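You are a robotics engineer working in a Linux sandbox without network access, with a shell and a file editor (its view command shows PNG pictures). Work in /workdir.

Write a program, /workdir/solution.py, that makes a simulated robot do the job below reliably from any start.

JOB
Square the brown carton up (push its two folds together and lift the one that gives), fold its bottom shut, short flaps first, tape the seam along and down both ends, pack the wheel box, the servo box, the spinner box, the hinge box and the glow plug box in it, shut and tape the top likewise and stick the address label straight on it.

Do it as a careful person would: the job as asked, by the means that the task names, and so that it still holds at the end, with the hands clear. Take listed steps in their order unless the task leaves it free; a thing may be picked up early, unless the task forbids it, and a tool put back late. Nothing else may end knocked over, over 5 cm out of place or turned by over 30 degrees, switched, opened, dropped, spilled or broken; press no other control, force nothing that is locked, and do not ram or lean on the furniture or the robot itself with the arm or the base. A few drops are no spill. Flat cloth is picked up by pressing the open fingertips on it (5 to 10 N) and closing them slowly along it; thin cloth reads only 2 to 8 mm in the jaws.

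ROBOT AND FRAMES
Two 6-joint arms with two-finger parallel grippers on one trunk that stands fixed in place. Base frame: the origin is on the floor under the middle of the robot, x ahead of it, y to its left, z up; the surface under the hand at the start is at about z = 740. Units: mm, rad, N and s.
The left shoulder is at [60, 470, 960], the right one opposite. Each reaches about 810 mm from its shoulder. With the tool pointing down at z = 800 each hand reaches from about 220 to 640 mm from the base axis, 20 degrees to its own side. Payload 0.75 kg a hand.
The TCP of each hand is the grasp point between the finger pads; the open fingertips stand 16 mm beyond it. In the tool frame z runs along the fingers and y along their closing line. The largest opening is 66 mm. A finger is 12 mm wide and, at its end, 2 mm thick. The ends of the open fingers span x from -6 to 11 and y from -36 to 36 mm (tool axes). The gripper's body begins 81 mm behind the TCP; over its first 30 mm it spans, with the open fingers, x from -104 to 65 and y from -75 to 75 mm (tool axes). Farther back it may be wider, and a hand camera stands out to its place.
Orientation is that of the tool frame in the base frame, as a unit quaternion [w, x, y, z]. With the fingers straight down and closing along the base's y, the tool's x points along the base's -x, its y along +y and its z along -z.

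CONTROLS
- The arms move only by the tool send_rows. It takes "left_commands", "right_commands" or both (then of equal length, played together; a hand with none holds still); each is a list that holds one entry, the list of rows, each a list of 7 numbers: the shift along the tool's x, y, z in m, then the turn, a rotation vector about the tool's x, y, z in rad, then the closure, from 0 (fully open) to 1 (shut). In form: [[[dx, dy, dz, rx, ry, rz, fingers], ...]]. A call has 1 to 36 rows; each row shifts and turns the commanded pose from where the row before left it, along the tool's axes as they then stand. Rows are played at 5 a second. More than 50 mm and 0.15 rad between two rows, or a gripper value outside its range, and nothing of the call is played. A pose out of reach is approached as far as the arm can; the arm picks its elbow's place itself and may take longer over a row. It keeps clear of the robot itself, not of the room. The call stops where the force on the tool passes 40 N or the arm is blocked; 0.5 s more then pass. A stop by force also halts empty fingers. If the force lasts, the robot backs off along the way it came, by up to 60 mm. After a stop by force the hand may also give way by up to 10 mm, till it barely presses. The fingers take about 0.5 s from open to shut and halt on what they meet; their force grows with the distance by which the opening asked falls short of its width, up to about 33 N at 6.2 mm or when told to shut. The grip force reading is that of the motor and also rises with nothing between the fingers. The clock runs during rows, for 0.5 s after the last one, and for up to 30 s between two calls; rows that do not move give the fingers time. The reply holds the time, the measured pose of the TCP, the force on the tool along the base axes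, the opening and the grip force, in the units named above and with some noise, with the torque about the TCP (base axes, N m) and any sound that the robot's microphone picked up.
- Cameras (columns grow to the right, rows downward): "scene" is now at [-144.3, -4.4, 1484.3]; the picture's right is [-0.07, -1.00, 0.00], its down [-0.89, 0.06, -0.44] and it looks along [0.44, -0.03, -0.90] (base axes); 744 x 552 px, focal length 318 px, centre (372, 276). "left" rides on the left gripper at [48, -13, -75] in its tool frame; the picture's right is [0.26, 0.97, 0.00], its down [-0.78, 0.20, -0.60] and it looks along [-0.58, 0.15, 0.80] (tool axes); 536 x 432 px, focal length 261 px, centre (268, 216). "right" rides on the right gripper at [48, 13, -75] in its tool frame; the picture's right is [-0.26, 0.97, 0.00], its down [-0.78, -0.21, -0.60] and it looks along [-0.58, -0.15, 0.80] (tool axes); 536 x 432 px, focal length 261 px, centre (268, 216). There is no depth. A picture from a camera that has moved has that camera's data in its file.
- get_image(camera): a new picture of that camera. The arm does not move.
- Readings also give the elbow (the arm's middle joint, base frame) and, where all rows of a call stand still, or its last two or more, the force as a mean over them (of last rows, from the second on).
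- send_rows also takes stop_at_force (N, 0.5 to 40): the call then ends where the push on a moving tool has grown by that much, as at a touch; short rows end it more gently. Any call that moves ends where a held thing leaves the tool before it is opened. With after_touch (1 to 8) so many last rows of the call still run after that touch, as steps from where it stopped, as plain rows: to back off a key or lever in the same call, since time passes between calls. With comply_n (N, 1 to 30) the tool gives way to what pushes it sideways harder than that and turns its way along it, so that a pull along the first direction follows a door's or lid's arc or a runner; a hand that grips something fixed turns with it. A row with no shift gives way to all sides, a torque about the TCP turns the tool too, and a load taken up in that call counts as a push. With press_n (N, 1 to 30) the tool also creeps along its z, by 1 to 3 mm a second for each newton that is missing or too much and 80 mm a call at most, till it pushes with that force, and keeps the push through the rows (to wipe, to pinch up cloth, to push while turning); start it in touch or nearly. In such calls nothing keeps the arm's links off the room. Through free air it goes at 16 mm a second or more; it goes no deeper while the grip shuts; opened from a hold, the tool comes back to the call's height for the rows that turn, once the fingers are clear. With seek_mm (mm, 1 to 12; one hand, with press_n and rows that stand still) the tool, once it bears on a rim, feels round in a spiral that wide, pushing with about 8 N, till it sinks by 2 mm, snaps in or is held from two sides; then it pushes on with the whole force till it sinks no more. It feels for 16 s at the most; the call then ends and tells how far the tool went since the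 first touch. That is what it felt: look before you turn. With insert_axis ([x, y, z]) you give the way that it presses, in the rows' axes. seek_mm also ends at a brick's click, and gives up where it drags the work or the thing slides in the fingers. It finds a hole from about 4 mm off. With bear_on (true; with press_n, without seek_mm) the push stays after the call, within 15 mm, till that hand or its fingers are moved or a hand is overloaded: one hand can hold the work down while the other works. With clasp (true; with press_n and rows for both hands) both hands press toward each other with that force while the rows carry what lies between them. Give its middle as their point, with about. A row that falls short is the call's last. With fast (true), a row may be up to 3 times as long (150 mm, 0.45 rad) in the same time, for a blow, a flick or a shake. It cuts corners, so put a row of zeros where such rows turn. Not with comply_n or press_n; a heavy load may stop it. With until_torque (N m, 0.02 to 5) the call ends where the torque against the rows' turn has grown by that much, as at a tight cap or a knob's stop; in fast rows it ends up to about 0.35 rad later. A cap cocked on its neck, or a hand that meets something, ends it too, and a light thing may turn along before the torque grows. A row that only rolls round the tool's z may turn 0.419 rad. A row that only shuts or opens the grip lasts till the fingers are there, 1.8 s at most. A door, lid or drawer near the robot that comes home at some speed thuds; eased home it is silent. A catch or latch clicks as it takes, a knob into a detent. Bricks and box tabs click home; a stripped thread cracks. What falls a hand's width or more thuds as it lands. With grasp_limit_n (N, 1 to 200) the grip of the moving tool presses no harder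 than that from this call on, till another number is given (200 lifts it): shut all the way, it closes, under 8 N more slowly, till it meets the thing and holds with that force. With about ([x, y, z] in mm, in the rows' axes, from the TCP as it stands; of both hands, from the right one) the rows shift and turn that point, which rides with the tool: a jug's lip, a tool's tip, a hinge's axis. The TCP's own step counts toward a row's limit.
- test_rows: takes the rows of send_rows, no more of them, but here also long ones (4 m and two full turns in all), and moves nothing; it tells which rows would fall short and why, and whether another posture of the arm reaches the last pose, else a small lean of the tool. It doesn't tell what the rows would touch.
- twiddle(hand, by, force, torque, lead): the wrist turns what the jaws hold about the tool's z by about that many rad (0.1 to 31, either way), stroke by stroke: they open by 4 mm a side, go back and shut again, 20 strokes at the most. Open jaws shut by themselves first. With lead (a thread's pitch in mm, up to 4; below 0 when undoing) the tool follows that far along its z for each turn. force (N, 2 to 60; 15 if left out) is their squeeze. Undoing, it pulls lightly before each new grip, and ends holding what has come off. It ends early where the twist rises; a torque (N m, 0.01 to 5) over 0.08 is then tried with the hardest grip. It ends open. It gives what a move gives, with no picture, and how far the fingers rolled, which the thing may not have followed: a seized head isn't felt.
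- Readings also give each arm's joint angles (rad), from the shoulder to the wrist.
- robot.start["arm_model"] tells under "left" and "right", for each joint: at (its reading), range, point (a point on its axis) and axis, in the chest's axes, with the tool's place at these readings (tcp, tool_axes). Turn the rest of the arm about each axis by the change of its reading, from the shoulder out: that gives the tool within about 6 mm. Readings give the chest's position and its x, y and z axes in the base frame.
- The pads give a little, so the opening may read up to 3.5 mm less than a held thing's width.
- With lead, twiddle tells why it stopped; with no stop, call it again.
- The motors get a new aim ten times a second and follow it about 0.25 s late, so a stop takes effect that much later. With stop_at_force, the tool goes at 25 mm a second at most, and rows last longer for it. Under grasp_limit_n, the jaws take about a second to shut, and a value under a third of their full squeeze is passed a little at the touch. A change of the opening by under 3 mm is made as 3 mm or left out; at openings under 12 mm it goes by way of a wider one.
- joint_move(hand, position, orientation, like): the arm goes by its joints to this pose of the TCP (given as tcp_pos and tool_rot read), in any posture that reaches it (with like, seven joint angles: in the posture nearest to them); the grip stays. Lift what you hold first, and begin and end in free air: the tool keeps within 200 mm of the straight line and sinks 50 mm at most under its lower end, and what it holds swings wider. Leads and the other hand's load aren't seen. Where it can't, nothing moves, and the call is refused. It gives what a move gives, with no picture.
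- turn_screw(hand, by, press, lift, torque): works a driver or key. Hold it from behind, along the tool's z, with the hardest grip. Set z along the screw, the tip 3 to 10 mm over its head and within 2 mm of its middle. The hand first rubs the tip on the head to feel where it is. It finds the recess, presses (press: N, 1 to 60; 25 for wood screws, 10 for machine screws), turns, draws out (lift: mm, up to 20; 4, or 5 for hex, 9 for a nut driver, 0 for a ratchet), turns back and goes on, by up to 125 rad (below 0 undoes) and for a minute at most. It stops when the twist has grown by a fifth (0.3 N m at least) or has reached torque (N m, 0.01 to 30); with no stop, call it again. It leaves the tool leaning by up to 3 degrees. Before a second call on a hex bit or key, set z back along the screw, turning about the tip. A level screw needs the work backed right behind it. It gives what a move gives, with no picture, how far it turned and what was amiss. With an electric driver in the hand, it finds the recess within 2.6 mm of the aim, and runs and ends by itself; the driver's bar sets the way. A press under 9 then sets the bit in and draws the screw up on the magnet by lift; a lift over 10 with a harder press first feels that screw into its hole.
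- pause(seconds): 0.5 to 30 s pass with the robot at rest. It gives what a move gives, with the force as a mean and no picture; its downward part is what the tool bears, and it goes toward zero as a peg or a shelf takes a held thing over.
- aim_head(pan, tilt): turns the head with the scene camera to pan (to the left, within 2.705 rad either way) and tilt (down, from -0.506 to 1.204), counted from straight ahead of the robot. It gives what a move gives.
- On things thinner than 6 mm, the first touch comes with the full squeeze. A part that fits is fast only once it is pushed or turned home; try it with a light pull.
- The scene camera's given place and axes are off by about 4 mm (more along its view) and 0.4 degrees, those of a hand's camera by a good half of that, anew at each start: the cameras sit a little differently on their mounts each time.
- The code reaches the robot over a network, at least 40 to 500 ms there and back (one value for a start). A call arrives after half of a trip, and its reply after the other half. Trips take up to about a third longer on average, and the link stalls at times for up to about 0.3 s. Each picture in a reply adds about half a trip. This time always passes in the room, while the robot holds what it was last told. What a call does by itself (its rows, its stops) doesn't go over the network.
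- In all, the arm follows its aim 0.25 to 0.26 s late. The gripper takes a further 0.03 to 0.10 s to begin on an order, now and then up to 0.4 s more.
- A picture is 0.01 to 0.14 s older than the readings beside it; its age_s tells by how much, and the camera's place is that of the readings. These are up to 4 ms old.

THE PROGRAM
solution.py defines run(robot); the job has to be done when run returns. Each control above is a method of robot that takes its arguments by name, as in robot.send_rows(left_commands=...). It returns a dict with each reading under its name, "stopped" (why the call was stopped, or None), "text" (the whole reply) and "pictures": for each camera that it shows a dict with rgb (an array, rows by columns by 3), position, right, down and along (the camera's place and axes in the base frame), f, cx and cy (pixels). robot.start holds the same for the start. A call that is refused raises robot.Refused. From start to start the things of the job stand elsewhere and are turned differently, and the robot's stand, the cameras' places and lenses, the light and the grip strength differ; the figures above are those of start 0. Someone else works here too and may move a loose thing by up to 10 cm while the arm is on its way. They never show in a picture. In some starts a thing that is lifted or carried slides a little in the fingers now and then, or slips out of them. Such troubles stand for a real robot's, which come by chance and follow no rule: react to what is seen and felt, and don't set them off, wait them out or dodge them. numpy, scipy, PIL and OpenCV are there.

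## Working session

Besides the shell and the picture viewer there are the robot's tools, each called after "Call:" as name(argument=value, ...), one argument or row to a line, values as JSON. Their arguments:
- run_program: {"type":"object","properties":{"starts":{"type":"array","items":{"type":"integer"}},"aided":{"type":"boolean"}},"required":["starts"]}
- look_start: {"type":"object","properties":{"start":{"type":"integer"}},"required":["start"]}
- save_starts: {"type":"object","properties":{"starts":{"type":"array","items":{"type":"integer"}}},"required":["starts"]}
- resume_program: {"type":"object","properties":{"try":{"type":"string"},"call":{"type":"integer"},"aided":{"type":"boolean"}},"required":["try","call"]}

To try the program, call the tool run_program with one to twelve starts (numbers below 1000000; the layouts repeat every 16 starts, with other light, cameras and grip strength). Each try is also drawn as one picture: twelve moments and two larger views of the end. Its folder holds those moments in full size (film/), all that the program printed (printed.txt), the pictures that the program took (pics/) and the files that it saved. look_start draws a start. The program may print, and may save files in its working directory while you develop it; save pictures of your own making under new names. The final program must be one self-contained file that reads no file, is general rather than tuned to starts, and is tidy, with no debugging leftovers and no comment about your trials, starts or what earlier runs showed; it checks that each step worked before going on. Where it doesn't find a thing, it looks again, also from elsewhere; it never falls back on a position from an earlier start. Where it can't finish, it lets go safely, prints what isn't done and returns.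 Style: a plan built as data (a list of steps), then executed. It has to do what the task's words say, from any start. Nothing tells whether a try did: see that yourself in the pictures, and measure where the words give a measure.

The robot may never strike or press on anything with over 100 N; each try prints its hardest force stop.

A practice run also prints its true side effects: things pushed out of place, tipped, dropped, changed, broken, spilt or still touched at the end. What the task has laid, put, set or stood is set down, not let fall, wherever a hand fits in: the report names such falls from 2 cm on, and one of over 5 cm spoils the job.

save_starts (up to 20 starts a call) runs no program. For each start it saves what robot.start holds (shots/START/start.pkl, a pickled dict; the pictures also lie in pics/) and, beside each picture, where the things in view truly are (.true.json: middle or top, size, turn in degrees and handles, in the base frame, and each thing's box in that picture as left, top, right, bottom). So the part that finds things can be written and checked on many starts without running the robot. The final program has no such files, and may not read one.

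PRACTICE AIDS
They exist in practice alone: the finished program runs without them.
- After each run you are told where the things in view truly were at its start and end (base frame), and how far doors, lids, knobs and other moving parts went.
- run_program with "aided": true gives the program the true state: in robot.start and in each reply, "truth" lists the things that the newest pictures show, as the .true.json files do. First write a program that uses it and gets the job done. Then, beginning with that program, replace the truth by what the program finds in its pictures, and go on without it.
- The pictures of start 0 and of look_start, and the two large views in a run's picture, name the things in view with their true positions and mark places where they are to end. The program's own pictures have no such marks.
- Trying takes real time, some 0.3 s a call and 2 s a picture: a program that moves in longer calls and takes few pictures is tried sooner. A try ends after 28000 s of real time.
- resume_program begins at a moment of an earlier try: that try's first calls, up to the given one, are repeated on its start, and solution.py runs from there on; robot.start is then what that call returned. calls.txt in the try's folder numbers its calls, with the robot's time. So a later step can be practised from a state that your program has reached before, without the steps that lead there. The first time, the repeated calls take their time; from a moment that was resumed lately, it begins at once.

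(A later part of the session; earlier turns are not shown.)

View /tmp/m.png

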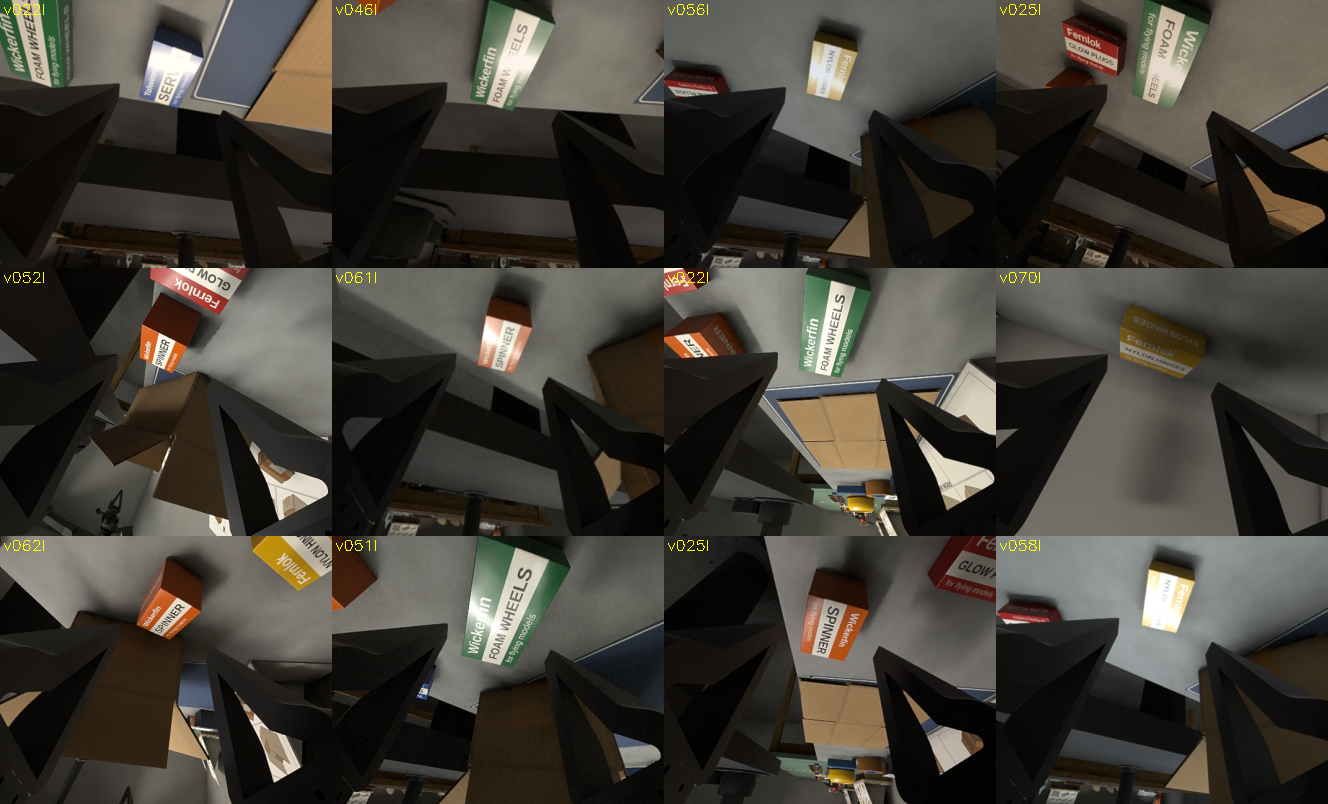

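```bash
cd /workdir; ls; wc -l src/*; cat src/10_core.py
```

```text
dev
pics
runs
shots
solution.py
src
start0
tools
v
   661 src/10_core.py
   379 src/20_sight.py
   143 src/30_finders.py
   199 src/40_cell.py
   384 src/50_carton.py
   219 src/60_tape.py
   229 src/70_boxes.py
   115 src/80_label.py
    72 src/90_plan.py
  2401 total
from collections import namedtuple
from copy import copy
from itertools import product

import cv2
import numpy as np
from scipy.optimize import least_squares
from scipy.spatial import cKDTree
from scipy.spatial.transform import Rotation

# Lengths are in mm, angles in rad unless a name or call says degrees. A pose is a 4x4 matrix.

PI = np.pi
X, Y, Z = np.eye(3)
rad, deg = np.radians, np.degrees
norm = np.linalg.norm

BENCH = 740.0


class Trouble(Exception):
    """A step cannot be carried out or has not worked."""


class Refusal(Trouble):
    """The robot has refused a call, and nothing has moved."""


class Mishap(Trouble):
    """A trouble with the hands among the things, so that they have to go back the way they came."""


class Slip(Trouble):
    """What a hand held has left its fingers, and may now lie where the hand came from."""


# ---------------------------------------------------------------- geometry

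def vec(*values):
    return np.array(values, float)


def unit(v):
    return np.asarray(v, float) / norm(v)


def wrap(angle, period=2 * PI):
    return (angle + period / 2) % period - period / 2


def rot(turn):
    return cv2.Rodrigues(np.asarray(turn, float))[0]


def rot_x(a):
    c, s = np.cos(a), np.sin(a)
    return np.array([[1, 0, 0], [0, c, -s], [0, s, c]])


def rot_y(a):
    c, s = np.cos(a), np.sin(a)
    return np.array([[c, 0, s], [0, 1, 0], [-s, 0, c]])


def rot_z(a):
    c, s = np.cos(a), np.sin(a)
    return np.array([[c, -s, 0], [s, c, 0], [0, 0, 1]])


def turn_of(matrix):
    return Rotation.from_matrix(matrix[:3, :3]).as_rotvec()


def pose(place=(0, 0, 0), axes=np.eye(3)):
    result = np.eye(4)
    result[:3, :3], result[:3, 3] = axes, place
    return result


def inverse(p):
    return pose(-p[:3, :3].T @ p[:3, 3], p[:3, :3].T)


def apply(p, points):
    return np.asarray(points, float) @ p[:3, :3].T + p[:3, 3]


def shifted(p, by):
    return pose(p[:3, 3] + by, p[:3, :3])


def turned(p, turn, about):
    return pose(about, rot(turn)) @ pose(-np.asarray(about, float)) @ p


def blend(a, b, share):
    return pose(a[:3, 3] + share * (b[:3, 3] - a[:3, 3]), a[:3, :3] @ rot(share * turn_of(inverse(a) @ b)))


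def gap(a, b):
    """Distance and angle between two poses."""
    return norm(a[:3, 3] - b[:3, 3]), norm(turn_of(inverse(a) @ b))


def between(keys, parts=4):
    """Rows of numbers in even steps from each key row to the next."""
    keys = np.array(keys, float)
    return [keys[0]] + [a + (b - a) * (k + 1) / parts for a, b in zip(keys, keys[1:]) for k in range(parts)]


def heading(angle):
    return vec(np.cos(angle), np.sin(angle), 0)


def yaw_of(v):
    return np.arctan2(v[1], v[0])


def tool_axes(along, x=None, y=None):
    """Tool axes with the fingers along a direction, and its x or its y as near as can be to a given one."""
    z = unit(along)
    x = unit(np.cross(y, z)) if x is None else unit(x - z * (x @ z))
    return np.column_stack([x, np.cross(z, x), z])


def tool_at(point, axes, tip=(0, 0, 0)):
    """The tool pose that puts a point of the tool (given in its own frame) at a point in the room."""
    return pose(point - axes @ np.asarray(tip, float), axes)


def spins(angles, axis):
    """Rotation matrices about one base axis, for an array of angles."""
    i, j = (axis + 1) % 3, (axis + 2) % 3
    m = np.zeros(angles.shape + (3, 3))
    m[..., axis, axis], m[..., i, i], m[..., j, j] = 1, np.cos(angles), np.cos(angles)
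    m[..., j, i], m[..., i, j] = np.sin(angles), -np.sin(angles)
    return m


def box_distance(frame, half, points):
    """Signed distance of points from a box."""
    beyond = np.abs(apply(inverse(frame), points)) - half
    return norm(np.maximum(beyond, 0), axis=-1) + np.minimum(beyond.max(-1), 0)


def block(low, high, frame=np.eye(4)):
    """A box as its frame and half sizes, from two opposite corners in some frame."""
    return frame @ pose((vec(*high) + low) / 2), (vec(*high) - low) / 2


# ---------------------------------------------------------------- one arm

STAND = block((-420, -900, 0), (178, 900, 833))
UPPER_ARM, FOREARM, HAND = vec(59.55, 0, 300), 300.0, 199.75
JOINT_LOW = vec(-3.054, -1.815, 0.035, -3.054, -1.832, -3.054)
JOINT_HIGH = vec(3.054, 1.221, 3.106, 3.054, 2.199, 3.054)
FULL_OPENING = 66.0
DENSITY = 3  # joint vectors in a planned track for each pose of its run


def hand_balls(width):
    """Balls (x, y, z, radius in the tool frame) that cover a hand."""
    fingers = [(2, side * (width / 2 + out), z, radius) for side in (1, -1)
               for out, z, radius in ((1, 11, 9), (5, -8, 14), (10, -33, 20), (14, -61, 27))]
    rail = [(x, y, -96, 25) for x in (-12, 17) for y in (-57, -19, 19, 57)]
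    cameras = [(-82, 0, -112, 40), (-45, 0, -120, 26), (48, 0, -85, 28)]
    return np.array(fingers + rail + cameras + [(0, 0, z, 42) for z in (-135, -170, -200)], float)


class Arm:
    """Kinematics, calibration and friction model of one arm. Joint vectors are as the motors read them."""

    def __init__(self, side, start):
        self.side = side
        self.sign = 1 if side == 'right' else -1
        self.shoulder = vec(*start['arm_model'][side]['point'][1]) + vec(*start['chest position']).round()
        self.errors = np.zeros(18)  # joint zeros (6), base shift and turn (6), camera shift and turn (6)
        self.take(start)
        self.restart()
        self.closure = 0.0
        self.hold(None)

    def take(self, reply):
        w, x, y, z = reply[self.side + '_tool_rot']
        self.read_pose = pose(reply[self.side + '_tcp_pos'], Rotation.from_quat([x, y, z, w]).as_matrix())
        self.joints = np.delete(reply[self.side + '_joint angles'], 2)
        self.width, self.force = reply[self.side + '_width'], vec(*reply[self.side + '_ft_force'])

    def hold(self, name, grasp=np.eye(4), balls=(), way_back=()):
        """Notes what the hand carries: the tool's pose and covering balls (x, y, z, radius) in the thing's frame,
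        and the poses by which it is put back, the last of them after the fingers have opened."""
        self.held, self.grasp, self.load, self.way_back = name, grasp, np.reshape(balls, (-1, 4)), list(way_back)
        self.girth = self.width

    def restart(self):
        """The commanded pose has become the measured one."""
        self.commanded = self.read_pose.copy()
        self.aim = self.joints.copy()
        self.lean = np.zeros(6)
        self.trim = np.zeros(6)

    def chain(self, q):
        """Elbow, wrist and tool pose of the ideal arm."""
        s = self.sign
        upper = rot_z(s * q[0]) @ rot_y(q[1])
        fore = upper @ rot_y(q[2])
        elbow = self.shoulder + upper @ UPPER_ARM
        wrist = elbow + FOREARM * fore[:, 2]
        axes = fore @ rot_z(s * q[3]) @ rot_y(q[4]) @ rot_z(s * q[5])
        return elbow, wrist, pose(wrist + HAND * axes[:, 2], axes)

    def ideal(self, q):
        return self.chain(q)[2]

    def balls(self, q, width=None):
        """Centres and radii of balls that cover the arm and its load, for an array of joint vectors."""
        q, s = q + self.errors[:6], self.sign
        upper = spins(s * q[..., 0], 2) @ spins(q[..., 1], 1)
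        fore = upper @ spins(q[..., 2], 1)
        axes = fore @ spins(s * q[..., 3], 2) @ spins(q[..., 4], 1) @ spins(s * q[..., 5], 2)
        above = self.shoulder + vec(0.5, 0.75, 1)[:, None] * (upper @ UPPER_ARM)[..., None, :]
        links = above[..., -1:, :] + np.linspace(60, FOREARM, 5)[:, None] * fore[..., None, :, 2]
        load = np.c_[apply(inverse(self.grasp), self.load[:, :3]), self.load[:, 3]]
        hand = np.vstack([hand_balls(self.width if width is None else width), load])
        held = links[..., -1:, :] + (hand[:, :3] + HAND * Z) @ np.swapaxes(axes, -1, -2)
        centres = apply(self.base_error(self.errors), np.concatenate([above, links, held], -2))
        return centres, np.r_[[48] * 3, [40] * 5, hand[:, 3]]

    def base_error(self, errors):
        return shifted(turned(np.eye(4), errors[9:12], self.shoulder), errors[6:9])

    def true(self, q, errors=None):
        errors = self.errors if errors is None else errors
        return self.base_error(errors) @ self.ideal(q + errors[:6])

    @property
    def at(self):
        """Where the tool truly is."""
        return self.true(self.joints) @ inverse(self.ideal(self.joints)) @ self.read_pose

    @property
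    def goal(self):
        """Where the tool is meant to be."""
        return self.true(self.aim)

    def outward(self, p):
        """The level direction from the shoulder to a pose."""
        return heading(yaw_of(p[:3, 3] - self.shoulder))

    def postures(self, target):
        """The joint vectors (wrist bent one way or the other) that put the tool at a true pose."""
        p, s = inverse(self.base_error(self.errors)) @ target, self.sign
        w = p[:3, 3] - HAND * p[:3, 2] - self.shoulder
        upper = norm(UPPER_ARM)
        cosine = (w @ w - upper ** 2 - FOREARM ** 2) / (2 * upper * FOREARM)
        if abs(cosine) > 0.995:
            return []
        bend, kink = np.arccos(cosine), np.arctan2(UPPER_ARM[0], UPPER_ARM[2])
        slope = np.arctan2(np.hypot(w[0], w[1]), w[2])
        lift = slope - np.arctan2(FOREARM * np.sin(bend), upper + FOREARM * np.cos(bend)) - kink
        m = (rot_z(yaw_of(w)) @ rot_y(lift + bend + kink)).T @ p[:3, :3]
        return [vec(s * yaw_of(w), lift, bend + kink, s * np.arctan2(k * m[1, 2], k * m[0, 2]),
                    k * np.arccos(np.clip(m[2, 2], -1, 1)), s * np.arctan2(k * m[2, 1], -k * m[2, 0]))
                - self.errors[:6] for k in (1, -1)]

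    @staticmethod
    def slack(q):
        return min((q - JOINT_LOW).min(), (JOINT_HIGH - q).min())

    def follow(self, poses, q=None):
        """The joints along a run of true poses, or None where the arm cannot follow it."""
        q, track = self.aim if q is None else q, []
        for p in poses:
            options = [q + wrap(option - q) for option in self.postures(p)]
            if not options:
                return None
            q = min(options, key=lambda option: np.abs(option - q).sum())
            if self.slack(q) < 0.02:
                return None
            track.append(q)
        return track

    def ways(self, poses):
        """The joint tracks by which the arm can follow a run of true poses, each with how awkward it is."""
        if not poses or not all(self.postures(p) for p in poses):
            return []
        dense = poses[:1] + [blend(a, b, (k + 1) / DENSITY) for a, b in zip(poses, poses[1:]) for k in range(DENSITY)]
        tracks = filter(None, (self.follow(dense, wrap(q)) for q in self.postures(poses[0])))
        return [(self.awkwardness(np.array(track)), np.array(track)) for track in tracks]

    def awkwardness(self, track):
        travel = np.abs(np.diff(track, axis=0, prepend=[self.aim])).sum()
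        cramped, straight = 0.25 - self.slack(track), 0.35 - np.abs(track[:, 4]).min()
        stretched = 0.55 - track[:, 2].min()
        return 0.3 * travel + 30 * max(0, cramped) + 30 * max(0, straight) + 15 * max(0, stretched)

    def command_for(self, q):
        """Aims at these joints; returns the joints to command, given that each trails by its friction."""
        self.lean = np.clip(self.lean + (q - self.aim) / 0.0015, -1, 1)
        self.aim = q
        reach = norm((self.chain(q)[1] - self.shoulder)[:2])
        rising = vec(-3, 2, 0, -3, -2, -4)
        falling = vec(2, 18 + 0.048 * reach, 15, 4, 4.5, 2)
        lag = (rising + falling + self.lean * (rising - falling)) / 2000
        return np.clip(q - lag - self.trim, JOINT_LOW + 0.004, JOINT_HIGH - 0.004)


# ---------------------------------------------------------------- both arms and the head

ROW_TIME, ROWS_PER_CALL = 0.2, 36
MARGIN = 25.0


def closure_for(width):
    return float(np.clip(1 - width / FULL_OPENING, 0, 1))


def choices(**values):
    """All combinations of some named values, each with a handicap that grows the later its values are listed."""
    combinations = product(*(enumerate(listed) for listed in values.values()))
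    table = [(sum(rank for rank, _ in combination), dict(zip(values, (value for _, value in combination))))
             for combination in combinations]
    return sorted(table, key=lambda entry: entry[0])


# Something that one hand does, or two in step. make(cell, arm, **option) gives a hand's run of poses; two hands take
# the same of the shared options. On their way the hands keep clear of all that they are not meant to touch.
Motion = namedtuple('Motion', 'make sides width touched shared options')
# One way for an arm to make a motion: the option taken, its run of poses, its joint track and what it costs.
Way = namedtuple('Way', 'option run track cost')
BOTH = 'left right'


def motion(sides, width, touched=('carton',), shared=choices(), **options):
    return lambda make: Motion(make, sides.split(), width, touched, shared, choices(**options))


def legs(ways, first, last=None):
    """Part of each arm's run."""
    return {arm: way.run[first:last] for arm, way in ways.items()}


class Body:
    """Moves the arms to true poses."""

    def __init__(self, robot):
        self.robot = robot
        self.left, self.right = Arm('left', robot.start), Arm('right', robot.start)
        self.arms = (self.left, self.right)
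        self.heard = ''
        self.trail = []  # each arm's joints and closure, row by row, since the hands were last in free air

    def surroundings(self):
        return {'bench': block((-500, -1500, 0), (1300, 1500, BENCH - 20)), 'own stand': STAND,
                'own head': block((-320, -150, 1380), (-60, 150, 1600))}

    def obstacles(self, *touched):
        """Everything known that the hands have to keep clear of, as boxes by name."""
        return {name: box for name, box in self.surroundings().items() if name not in touched}

    def other(self, arm):
        return self.left if arm is self.right else self.right

    def call(self, control, **arguments):
        try:
            reply = getattr(self.robot, control)(**arguments)
        except self.robot.Refused as refusal:
            raise Refusal(f'{control} was refused: {refusal}')
        self.heard = reply.get('heard') or ''
        if 'left_tcp_pos' in reply:
            for arm in self.arms:
                arm.take(reply)
        return reply

    def wait(self, seconds):
        self.call('pause', seconds=seconds)

    def go_by_joints(self, arm, q):
        target = arm.ideal(q)
        x, y, z, w = Rotation.from_matrix(target[:3, :3]).as_quat().tolist()
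        reply = self.call('joint_move', hand=arm.side, position=target[:3, 3].tolist(), orientation=[w, x, y, z],
                          like=np.insert(q, 2, 0).tolist())
< truncated lines 404-415 >
...       """Plays joint tracks, one entry a row."""
        count = max(len(track) for track in tracks.values())
        tracks = {arm: list(track) + [track[-1]] * (count - len(track)) for arm, track in tracks.items()}
        poses, closures, strides, before = {}, {}, [], {arm: (arm.aim, arm.closure) for arm in self.arms}
        for arm, track in tracks.items():
            strides.append(np.abs(np.diff(track, axis=0, prepend=[arm.aim])).max(1))
            poses[arm] = [arm.commanded] + [arm.ideal(arm.command_for(q)) for q in track]
            width = (widths or {}).get(arm)
            closures[arm] = ([arm.closure] * count if width is None else
                             [closure_for(w) for w in np.broadcast_to(width, count)])
        trail = [before] + [{**before, **{arm: (tracks[arm][i], closures[arm][i]) for arm in tracks}}
                            for i in range(count)]
        rows = {arm: [] for arm in tracks}
        for i in range(count):
            steps = [gap(p[i], p[i + 1]) for p in poses.values()]
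            parts = int(max(*(max(d / 49, a / 0.147) for d, a in steps), np.max(strides, 0)[i] / 0.28)) + 1
            for arm, p in poses.items():
                for k in range(parts):
                    step = inverse(blend(p[i], p[i + 1], k / parts)) @ blend(p[i], p[i + 1], (k + 1) / parts)
                    rows[arm].append([*(step[:3, 3] / 1000).tolist(), *turn_of(step).tolist(), closures[arm][i]])
        for first in range(0, len(rows[arm]), ROWS_PER_CALL):
            commands = {arm.side + '_commands': [rows[arm][first:first + ROWS_PER_CALL]] for arm in tracks}
            reply = self.call('send_rows', **commands)
            for arm in tracks:
                arm.closure = commands[arm.side + '_commands'][0][-1][6]
            stop = reply['stopped'] or next((key for key in reply if 'out of reach' in key), None)
            if stop:
                for arm in tracks:
                    arm.restart()
                reached = np.argmin([sum(norm(row[arm][0] - arm.joints) for arm in tracks) for row in trail])
                self.trail += trail[:reached + 1]
                if 'left the tool' not in stop:
                    raise Mishap(f'a move was cut short: {stop}')
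                (self.left if 'left hand' in stop else self.right).hold(None)
                raise Slip(f'a move was cut short: {stop}')
        self.trail += trail
        for arm in tracks:
            arm.commanded = poses[arm][-1]

    def retrace(self):
        """Undoes what the hands, fingers and all, have done since they were last in free air."""
        trail = self.trail[::-1]
        for arm in self.arms:
            self.anchor(arm)
        if trail:
            self.play({arm: [row[arm][0] for row in trail] for arm in self.arms},
                      {arm: [FULL_OPENING * (1 - row[arm][1]) for row in trail] for arm in self.arms})
        for arm in self.arms:
            if arm.closure < 1:
                arm.hold(None)

    def withdraw(self):
        """Opens empty hands a little and draws them straight back; then takes both up, as far as there is room."""
        for arm in self.arms:
            self.anchor(arm)
        self.grip({arm: max(arm.width, 20) for arm in self.arms if not arm.held})
        for arm in self.arms:
            for length, height in product([0] if arm.held else (60, 30, 0), (400, 280, 200, 120)):
                back = shifted(arm.goal, -length * arm.goal[:3, 2])
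                route = [back, shifted(back, max(0, BENCH + height - back[2, 3]) * Z)]
                track = arm.follow(route)
                if track and min(self.gaps(arm, np.array(track), None, self.obstacles('carton'), ()).values()) > -12:
                    self.move({arm: route}, speed=100)
                    break

    def move(self, routes, speed=150, widths=None, dwell=0):
        """Follows routes of true poses in straight lines, the arms keeping step.
        The speed, and a hand's width, is one number or one for each pose of the route."""
        routes = {arm: [arm.goal] + (route if isinstance(route, list) else [route]) for arm, route in routes.items()}
        poses, done = {arm: [] for arm in routes}, []
        count = max(len(route) for route in routes.values()) - 1
        for i, pace in enumerate(np.broadcast_to(speed, count)):
            ends = {arm: (route[min(i, len(route) - 1)], route[min(i + 1, len(route) - 1)])
                    for arm, route in routes.items()}
            time = max(max(d / pace, a / 0.65) for d, a in (gap(*leg) for leg in ends.values()))
            shares = np.linspace(0, 1, max(1, int(np.ceil(time / ROW_TIME - 0.05))) + 1)[1:]
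            done += list(i + shares)
            for arm, leg in ends.items():
                poses[arm] += [blend(*leg, share) for share in shares]
        tracks = {arm: arm.follow(poses[arm]) for arm in routes}
        for arm, track in tracks.items():
            if track is None:
                raise Mishap(f'the {arm.side} arm cannot reach {routes[arm][-1][:3, 3].round()}')
        widths = {arm: np.interp(done + done[-1:] * dwell, 1 + np.arange(np.size(w)), np.ravel(w))
                  for arm, w in (widths or {}).items()}
        self.play({arm: track + [track[-1]] * dwell for arm, track in tracks.items()}, widths)

    def grip(self, widths, rows=4):
        self.play({arm: [arm.aim] * rows for arm in widths}, widths)

    def settle(self, *arms, within=1.2, tries=2):
        """Works off what is left between where the hands are and where they are meant to be."""
        for _ in range(tries):
            off = [arm for arm in arms if gap(arm.at, arm.goal)[0] > within]
            if not off:
                return
            for arm in off:
                miss = arm.joints - arm.aim
                moved = np.abs(miss) > 0.0012
                same_way = moved & (np.sign(-miss) == np.sign(arm.lean))
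                arm.trim = np.clip(arm.trim + np.where(same_way, miss, 0), -0.06, 0.06)
                arm.lean = np.where(moved, np.sign(-miss), arm.lean)
            self.play({arm: [arm.aim] * 2 for arm in off})

    def gaps(self, arm, track, width, obstacles, others):
        """How near an arm's track comes to each obstacle, and to the other arm on its track."""
        centres, radii = arm.balls(track, width)
        gaps = {name: (box_distance(*box, centres) - radii).min() for name, box in obstacles.items()}
        if len(others):
            far_centres, far_radii = self.other(arm).balls(np.array(others), width)
            spans = norm(centres[::3, :, None] - far_centres[::3, None], axis=-1) - radii[:, None] - far_radii
            gaps['other arm'] = spans.min()
        return gaps

    def best_way(self, arm, make, options, width, obstacles, others=()):
        """Of the runs that the options give, the one that suits the arm best and leaves it most room."""
        best = None
        for handicap, option in options:
            if best and handicap + 1 > best.cost:
                break
            run = make(self, arm, **option)
            for awkwardness, track in arm.ways(run):
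                gaps = vec(*self.gaps(arm, track, width, obstacles, others).values())
                cost = handicap + awkwardness + 0.4 * np.maximum(0, 12 - gaps).sum()
                if gaps.min() > -12 and (best is None or cost < best.cost):
                    best = Way(option, run, track, cost)
        return best

    def weigh(self, action, **details):
        """The least cost at which a motion can be made, and each arm's way in it."""
        arms, obstacles = [getattr(self, side) for side in action.sides], self.obstacles(*action.touched)
        least, best = np.inf, None
        for handicap, common in action.shared:
            if handicap + 2 > least:
                break
            ways, others = {}, [self.other(arms[0]).aim] if len(arms) == 1 and 'other arm' not in action.touched else ()
            for arm in arms:
                options = [(rank, {**option, **common, **details}) for rank, option in action.options]
                way = self.best_way(arm, action.make, options, action.width, obstacles, others)
                if not way:
                    break
                ways[arm], others = way, way.track
            cost = handicap + sum(way.cost for way in ways.values())
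            if len(ways) == len(arms) and cost < least:
                least, best = cost, ways
        return least, best

    def choose(self, action, **details):
        ways = self.weigh(action, **details)[1]
        if not ways:
            raise Trouble(f'no way is found for the {action.make.__name__.replace("_", " ")}')
        return ways

    def supposing(self, **changes):
        """A copy to plan with, in which some things are otherwise."""
        supposed = copy(self)
        vars(supposed).update(changes)
        return supposed

    def visit(self, targets, widths=None):
        """Swings each hand that can get there to the best of some poses. Returns the arms that went."""
        ways = {arm: self.best_way(arm, lambda *_, target: [target], choices(target=poses), None, self.obstacles())
                for arm, poses in targets.items()}
        ways = {arm: way for arm, way in ways.items() if way}
        if ways:
            self.trail = []
            self.swing(ways, widths)
        return list(ways)

    def pinch(self, name, widths, tolerance):
        """Shuts hands on a thing, of which each is to find a known width between its fingers."""
        self.grip(dict.fromkeys(widths, 0))
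        if any(abs(arm.width - width) > tolerance for arm, width in widths.items()):
            raise Mishap(f'the fingers have missed the {name}')

    def make_sure_of(self, arm):
        """Checks, in free air, that a hand still has what it took."""
        name = arm.held
        if arm.width < arm.girth - 6:
            arm.hold(None)
            raise Trouble(f'the {name} has slipped out of the fingers')

    def put_back(self, arm):
        """Sets down what a hand holds where it was taken from."""
        route, ways = arm.way_back, arm.ways(arm.way_back)
        if not ways:
            raise Trouble(f'no way is found to put the {arm.held} back')
        cost, track = min(ways, key=lambda way: way[0])
        self.trail = []
        self.swing({arm: Way(None, route, track, cost)})
        self.move({arm: route[1:-1]}, speed=np.linspace(160, 90, len(route) - 2), dwell=1)
        self.grip({arm: arm.girth + 18})
        arm.hold(None)
        self.move({arm: route[-1]})

    def detour(self, arm, end, others):
        """A short, smooth curve of joint vectors to the end that keeps clear of everything known."""
        boxes = [*self.obstacles().values(), block((-500, -1500, 0), (1300, 1500, BENCH + 55))]
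        far_centres, far_radii = self.other(arm).balls(np.array(others))
        far = cKDTree(far_centres.reshape(-1, 3))

        def clearance(q):
            centres, radii = arm.balls(q)
            spans, which = far.query(centres, distance_upper_bound=150)
            gaps = [spans - np.take(far_radii, which, mode='wrap')] + [box_distance(*box, centres) for box in boxes]
            return np.stack([(each - radii).min(-1) for each in gaps], -1)

        s = np.linspace(0, 1, 33)[:, None]
        straight = arm.aim + s * (end - arm.aim)
        bumps = np.hstack([3 * s * (1 - s) ** 2, 3 * s ** 2 * (1 - s)])
        first, last = clearance(straight[[0, -1]])
        rise = min(150, 0.5 * norm(arm.balls(end)[0] - arm.balls(arm.aim)[0], axis=1).mean())
        wanted = np.minimum(MARGIN, np.minimum(first + rise * s, last + rise * (1 - s)))

        def judge(bends):
            curves = straight + bumps @ bends
            short = np.maximum(0, wanted - clearance(curves)).max(-1)
            beyond = np.maximum(0, np.maximum(JOINT_LOW + 0.02 - curves, curves - JOINT_HIGH + 0.02))
            length = norm(np.diff(curves, axis=1) * (2, 2, 1.5, 1, 1, 1), axis=2).sum(1)
            return length + 0.04 * short.sum(1) + 0.1 * short.max(1) + 50 * beyond.sum((1, 2)), short.max(1)

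        dice = np.random.default_rng(0)
        best = np.zeros((2, 6))
        for spread in (0.3, 0.7, 1.2):
            if judge(best[None])[1][0] < 6:
                return straight + bumps @ best
            middle, scatter = np.tile(vec(0, -0.3, -0.1, 0, 0, 0), (2, 1)), np.full((2, 6), spread)
            for _ in range(8):
                bends = np.concatenate([[best], middle + scatter * dice.normal(size=(31, 2, 6))])
                elite = bends[np.argsort(judge(bends)[0])[:6]]
                best, middle, scatter = elite[0], elite.mean(0), 0.5 * scatter + 0.5 * elite.std(0)
        if judge(best[None])[1][0] > MARGIN - 6:
            raise Trouble(f'the {arm.side} arm finds no free way to {arm.true(end)[:3, 3].round()}')
        return straight + bumps @ best

    def pass_straight_wrist(self, arm, track, first, last, widths):
        """Rows cannot lead a wrist through its straight position, so the robot's joint move does that stretch of a
        track or, if it refuses, the whole. Returns the rest of the track."""
        self.play({arm: track[:first + 1]}, widths)
        try:
            self.go_by_joints(arm, track[last])
            return track[last:]
        except Refusal:
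            self.play({arm: track[first::-1]})
            self.go_by_joints(arm, track[-1])
            return track[-1:]

    def swing(self, ways, widths=None, speed=240, turning=0.7):
        """Goes through free air to where each arm's way begins. Empty hands open to their widths meanwhile."""
        tracks, widths = {}, {arm: width for arm, width in (widths or {}).items() if not arm.held}
        for arm, way in ways.items():
            other = self.other(arm)
            others = tracks.get(other, [other.aim, ways[other].track[0] if other in ways else other.aim])
            curve = self.detour(arm, way.track[0], others)
            poses = [arm.ideal(q) for q in curve]
            steps = np.array([gap(a, b) for a, b in zip(poses, poses[1:])]) / (speed, turning)
            times = np.maximum(steps.max(1), np.abs(np.diff(curve, axis=0)).max(1) / (1.7 * turning))
            clock = np.r_[0, np.cumsum(times + 1e-6)]
            ticks = np.linspace(0, clock[-1], int(np.ceil(clock[-1] / ROW_TIME)) + 1)
            tracks[arm] = np.column_stack([np.interp(ticks, clock, joint) for joint in curve.T])
        for arm, track in tracks.items():
            straight = np.flatnonzero(np.abs(track[:, 4]) < 0.25)
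            if len(straight) and track[:, 4].min() < 0 < track[:, 4].max():
                tracks[arm] = self.pass_straight_wrist(arm, track, straight[0], straight[-1], widths)
        self.play({arm: track[min(1, len(track) - 1):] for arm, track in tracks.items()}, widths)
        for arm in ways:
            if np.abs(arm.joints - arm.aim).max() > 0.3:
                self.go_by_joints(arm, arm.aim)
```

```bash
cd /workdir; sed -n 400,418p src/10_core.py; cat src/40_cell.py src/90_plan.py
```

```text
            poses[arm] = [arm.commanded] + [arm.ideal(arm.command_for(q)) for q in track]
            width = (widths or {}).get(arm)
            closures[arm] = ([arm.closure] * count if width is None else
                             [closure_for(w) for w in np.broadcast_to(width, count)])
        trail = [before] + [{**before, **{arm: (tracks[arm][i], closures[arm][i]) for arm in tracks}}
                            for i in range(count)]
        rows = {arm: [] for arm in tracks}
        for i in range(count):
            steps = [gap(p[i], p[i + 1]) for p in poses.values()]
            parts = int(max(*(max(d / 49, a / 0.147) for d, a in steps), np.max(strides, 0)[i] / 0.28)) + 1
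            for arm, p in poses.items():
                for k in range(parts):
                    step = inverse(blend(p[i], p[i + 1], k / parts)) @ blend(p[i], p[i + 1], (k + 1) / parts)
                    rows[arm].append([*(step[:3, 3] / 1000).tolist(), *turn_of(step).tolist(), closures[arm][i]])
        for first in range(0, len(rows[arm]), ROWS_PER_CALL):
            commands = {arm.side + '_commands': [rows[arm][first:first + ROWS_PER_CALL]] for arm in tracks}
            reply = self.call('send_rows', **commands)
            for arm in tracks:
                arm.closure = commands[arm.side + '_commands'][0][-1][6]
# ---------------------------------------------------------------- the robot with what it knows of the bench

HEAD_PAN, HEAD_TILT = -0.1, 0.9

# From where (x, y, z) a hand's camera looks at which point (x, y) of the mat, y toward the arm's own side, and
# the camera's roll in degrees. They differ so that every joint's zero shows.
OUTLOOKS = [(-110, 150, 290, 30, 50, -160), (-180, 330, 310, -90, 200, -140), (-40, 340, 230, -90, 90, -70),
            (-170, 190, 240, -10, 80, -50), (-130, 190, 280, -40, 190, 50), (-110, 120, 300, -50, 30, 80),
            (-170, 350, 270, 10, 200, 70), (-30, 380, 280, 10, 30, 120)]


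class Cell(Body):
    """Looks for the things of the job and remembers where they are."""

    def __init__(self, robot):
        super().__init__(robot)
        self.mounts = {arm: View(robot.start['pictures'][arm.side], arm).mount for arm in self.arms}
        self.head_errors = np.zeros(6)
        self.greys = {}
        self.doubtful = self.mat = self.carton = self.gun = self.gun_place = self.label = self.label_on_top = None
        self.boxes = {}  # those on the bench: frame and size as they lie
        self.attempt = 0  # how often the present step has failed

    @property
    def taping_place(self):
        """Where the right arm can run the gun over the carton, clear of the leaflet and of the bench's front edge."""
        return vec(np.clip(380, self.mat[0, 3] - 85, self.mat[0, 3] - 20), -92, rad(140))

    @property
    def packing_place(self):
        """Where the left arm can reach all over the carton's floor."""
        x, shoulder = np.clip(355, self.mat[0, 3] - 85, self.mat[0, 3] - 20), self.left.shoulder
        return vec(x, shoulder[1] - np.sqrt(540 ** 2 - (x - shoulder[0]) ** 2), rad(67))

    def leaflet(self, thickness):
        return block((0, -210, 0), (thickness, 210, 320), self.mat @ pose((LEAFLET_FOOT, 20, 0), rot_y(0.42)))

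    def surroundings(self):
        known = super().surroundings()
        if self.mat is not None:
            known['leaflet'] = self.leaflet(80)
            known['wall'] = block((275, -1500, 0), (600, 1500, 1500), self.mat)
            known['side table'] = block((-400, -1400, 0), (300, -660, 110), self.mat)
        if self.carton:
            known['carton'] = self.carton.bounds
        if self.gun is not None and self.right.held != 'tape gun':
            known['gun handle'] = block((-58, -12, -GUN_HEIGHT), (80, 12, 18), self.gun)
            known['gun head'] = block((76, -46, -GUN_HEIGHT), (250, 82, 27), self.gun)
        if self.label is not None:
            known['feeder'] = block(FEEDER[0, 0], FEEDER[0, -1], self.label)
            known['label'] = block(-LABEL_HALF - Z, LABEL_HALF + Z, self.label)
        for name, (frame, lie) in self.boxes.items():
            if name != self.left.held:
                known[name] = block(lie * (-0.5, -0.5, 0), lie * (0.5, 0.5, 1), frame)
        return known

    def look(self, arm=None):
        """A view from an arm's camera, or from the head."""
        camera, self.trail = arm.side if arm else 'scene', []
        picture = self.call('get_image', camera=camera)['pictures'][camera]
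        centres, radii = zip(*(each.balls(each.joints) for each in self.arms))
        view = View(picture, arm, (np.vstack(centres), np.concatenate(radii)))
        if self.mat is not None:
            view.screens = (STAND, self.leaflet(20))
        if not arm:
            view.pose = view.placed(self.head_errors)
            view.doubtful = view.doubtful if self.doubtful is None else self.doubtful
        return view.balance(self.greys[camera]) if camera in self.greys else view

    def camera_at(self, arm, eye, target, roll):
        """The tool pose from which the hand's camera looks at a target."""
        return pose(eye, tool_axes(target - eye, y=heading(roll))) @ inverse(self.mounts[arm])

    def park(self, *arms):
        """Takes empty hands up and to the sides, out of the head's view of the bench."""
        spots = {arm: vec(330, -arm.sign * 420, 1080) for arm in arms or self.arms if not arm.held}
        self.visit({arm: [pose(spot, tool_axes(-Z, x=x)) for x in (-X, arm.sign * Y, X)]
                    for arm, spot in spots.items() if norm(arm.goal[:3, 3] - spot) > 5})

    def hands_are_clear(self):
        return all(not arm.held and min(self.gaps(arm, arm.joints[None], None, self.obstacles(), ()).values()) > 30
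                   for arm in self.arms)

    def find(self, name, finder, arm, near):
        """What a finder makes of the head's view; failing that, with the hands out of the way; failing that, of an
        arm's views from several sides of a point."""
        def views():
            yield self.look()
            self.park()
            yield self.look()
            toward = yaw_of(arm.shoulder - near)
            for turn in (0, 0.8, -0.8):
                eye = near + 130 * heading(toward + turn) + 300 * Z
                if not arm.held and self.visit({arm: [self.camera_at(arm, eye, near, toward + turn + roll)
                                                      for roll in (PI, 2, -2, 0)]}, {arm: FULL_OPENING}):
                    yield self.look(arm)

        for view in views():
            found = finder(view)
            if found is not None:
                return found
        raise Trouble(f'the {name} is not to be seen')

    def see_carton(self, *others):
        """Finds the carton, which is about as it is taken to be, or in one of some other states."""
        self.carton = self.find('carton', lambda view: find_carton(view, (self.carton, *others)),
                                self.right, self.carton.base[:3, 3])
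        return self.carton

    def carton_stays(self):
        """Whether the carton is still where it was last seen; if not, it is found again."""
        seen = self.carton.fitted(self.look())
        distance, angle = gap(seen.frame, self.carton.frame)
        if seen.support > 0.55 and distance < 7 and angle < 0.07:
            return True
        self.park()
        self.see_carton()
        return False

    def box_in(self, view, name, region):
        if self.carton:
            view.doubtful = np.maximum(view.doubtful, view.covered_by(self.carton.shape, 3))
        return find_box(view, name, region, self.mat)

    def see_box(self, name, view=None):
        region = self.mat @ pose((60, 200, 0)), (260, 420)
        self.boxes[name] = (view and self.box_in(view, name, region)) or self.find(
            name, lambda seen: self.box_in(seen, name, region), self.left, apply(self.mat, (0, 380, 0)))

    def see_gun(self):
        def anywhere(view):
            found = (find_gun(view, (self.mat @ pose((60, y, 0)), (230, 170))) for y in (-440, -600, -250, -60))
            return next((frame for frame in found if frame is not None), None)

        self.gun = self.find('tape gun', anywhere, self.right, apply(self.mat, (90, -440, 0)))

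    def see_label(self):
        region = self.mat @ pose((120, -320, 0)), (170, 100)
        self.label = self.find('label', lambda view: find_label(view, region), self.right, region[0][:3, 3])

    def approach(self, action, stays=None, **details):
        """Swings to the start of the best ways and looks whether the thing to be handled (the carton, unless another
        look is given) stays where it was. Plans anew if not. Returns the ways, with their runs brought up to date."""
        for _ in range(3):
            ways, self.trail = self.choose(action, **details), []
            self.swing(ways, dict.fromkeys(ways, action.width))
            if (stays or self.carton_stays)():
                if any(gap(arm.goal, way.run[0])[0] > 30 for arm, way in ways.items()):
                    self.swing(ways, dict.fromkeys(ways, action.width))
                ways = {arm: way._replace(run=action.make(self, arm, **way.option)) for arm, way in ways.items()}
                if all(arm.ways(way.run) for arm, way in ways.items()):
                    return ways
        raise Trouble(f'the {action.touched[0]} keeps turning up elsewhere')


def survey(cell):
    """Finds the mat and the flat carton, and calibrates the cameras and arms by them."""
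    for arm in cell.arms:
        cell.anchor(arm)
    cell.call('aim_head', pan=HEAD_PAN, tilt=HEAD_TILT)
    cell.park()
    scene = cell.look()
    cell.greys['scene'] = bench_grey([scene])
    cell.mat = find_mat(scene.balance(cell.greys['scene']))
    cell.carton = Carton('lying', plan_of(cell.mat), FLAT)
    if cell.carton.sought(scene).support < 0.5:
        raise Trouble('the flat carton is not to be seen')
    cell.carton = cell.carton.sought(scene)
    views = []
    for x, y, z, to_x, to_y, roll in OUTLOOKS:
        x = max(x, 235 - cell.mat[0, 3])  # nearer than that, a hand would meet its own shoulder
        spots = {arm: [cell.camera_at(arm, apply(cell.mat, (x, -arm.sign * y, z)),
                                      apply(cell.mat, (to_x, -arm.sign * to_y, 0)), -arm.sign * rad(roll))]
                 for arm in cell.arms}
        views += [cell.look(arm) for arm in cell.visit(spots)]
    for arm in cell.arms:
        cell.greys[arm.side] = bench_grey([view for view in views if view.arm is arm])
    views = [scene] + [view.balance(cell.greys[view.arm.side]) for view in views]
    cell.mat, errors, agreeing = calibrate(views, cell.mat, cell.carton.plan)
    if agreeing['scene'] < 80 or min(agreeing[arm.side] for arm in cell.arms) < 400:
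        raise Trouble('the cameras do not agree on the mat')
    cell.head_errors = errors['scene']
    for arm in cell.arms:
        arm.errors = errors[arm.side]
    cell.park()


def find_things(cell):
    """Finds the things of the job, and notes what else looks like card to the head."""
    scene = cell.look()
    cell.see_carton()
    for name in BOXES:
        cell.see_box(name, scene)
    cell.see_gun()
    cell.gun_place = cell.gun
    cell.see_label()
    drawings = (cardlike(scene) > 0.3) & (scene.covered_by(cell.carton.shape, 4) == 0)
    drawings &= scene.covered_by(apply(cell.leaflet(20)[0], SIGNS * cell.leaflet(20)[1])[None]) > 0
    cell.doubtful = np.float32(cv2.dilate(np.uint8(drawings), np.ones((7, 7), np.uint8)))
# ---------------------------------------------------------------- the plan

Step = namedtuple('Step', 'name act check details needed', defaults=[(), True])
TRIES = 4


def closing(end, deepest, hold):
    return [Step(f'fold the short {end} flaps', fold_short_flaps, short_flaps_are_in, (deepest, hold)),
            Step(f'fold the long {end} flaps', fold_long_flaps, long_flaps_are_in),
            Step(f'take the tape gun for the {end}', take_gun, holds_gun),
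            Step(f'tape the {end}', tape_seam, is_taped),
            Step(f'put the tape gun back after the {end}', return_gun, gun_is_back, needed=False),
            Step(f"make sure of the {end} tape's hidden end", mend_tape, hidden_end_is_taped)]


PLAN = [Step('survey the bench', survey, lambda cell: cell.head_errors.any()),
        Step('find the things', find_things, lambda cell: cell.doubtful is not None),
        Step('make room for the carton', make_room, has_room),
        Step('square the carton up', square_up, is_squared),
        Step('stand it bottom up', stand_up, is_stood_up),
        *closing('bottom', 172, 6),
        Step('turn the carton over', turn_over, is_upright),
        Step('spread its long flaps', spread_long_flaps, long_flaps_are_out),
        *(Step(f'pack the {name}', pack, is_packed, (name,)) for name in SLOTS),
        Step('bring the carton back for taping', bring_to_taping, is_at_taping),
        *closing('top', 155, 20),
        Step('take the label', take_label, holds_label),
        Step('stick it on', stick_label, label_is_on),
        Step('take the hands clear', Cell.park, Cell.hands_are_clear)]


def carry_out(cell, step):
    """Does a step and checks it, a few times if need be. Returns what was amiss in the end, or None."""
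    for cell.attempt in range(TRIES):
        amiss = 'it has not worked'
        try:
            try:
                step.act(cell, *step.details)
            except Trouble as trouble:
                amiss = str(trouble)
                if isinstance(trouble, Mishap):
                    cell.retrace()
                elif isinstance(trouble, Slip):
                    cell.withdraw()
            if step.check(cell, *step.details):
                return None
        except Trouble as trouble:
            amiss = str(trouble)
    return amiss


def let_go(cell):
    """Puts back what the hands hold and takes them clear, as far as that can be done."""
    for arm in cell.arms:
        try:
            if arm.held:
                cell.put_back(arm)
            cell.park(arm)
        except Trouble as trouble:
            print(f'The {arm.side} hand could not be taken clear: {trouble}.')


def run(robot):
    cell = Cell(robot)
    for number, step in enumerate(PLAN):
        amiss = carry_out(cell, step)
        if amiss:
            let_go(cell)
            print(f'Could not {step.name}: {amiss}.')
        if amiss and (step.needed or any(arm.held for arm in cell.arms)):
            print('Not done:', '; '.join(step.name for step in PLAN[number:]))
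            return
```

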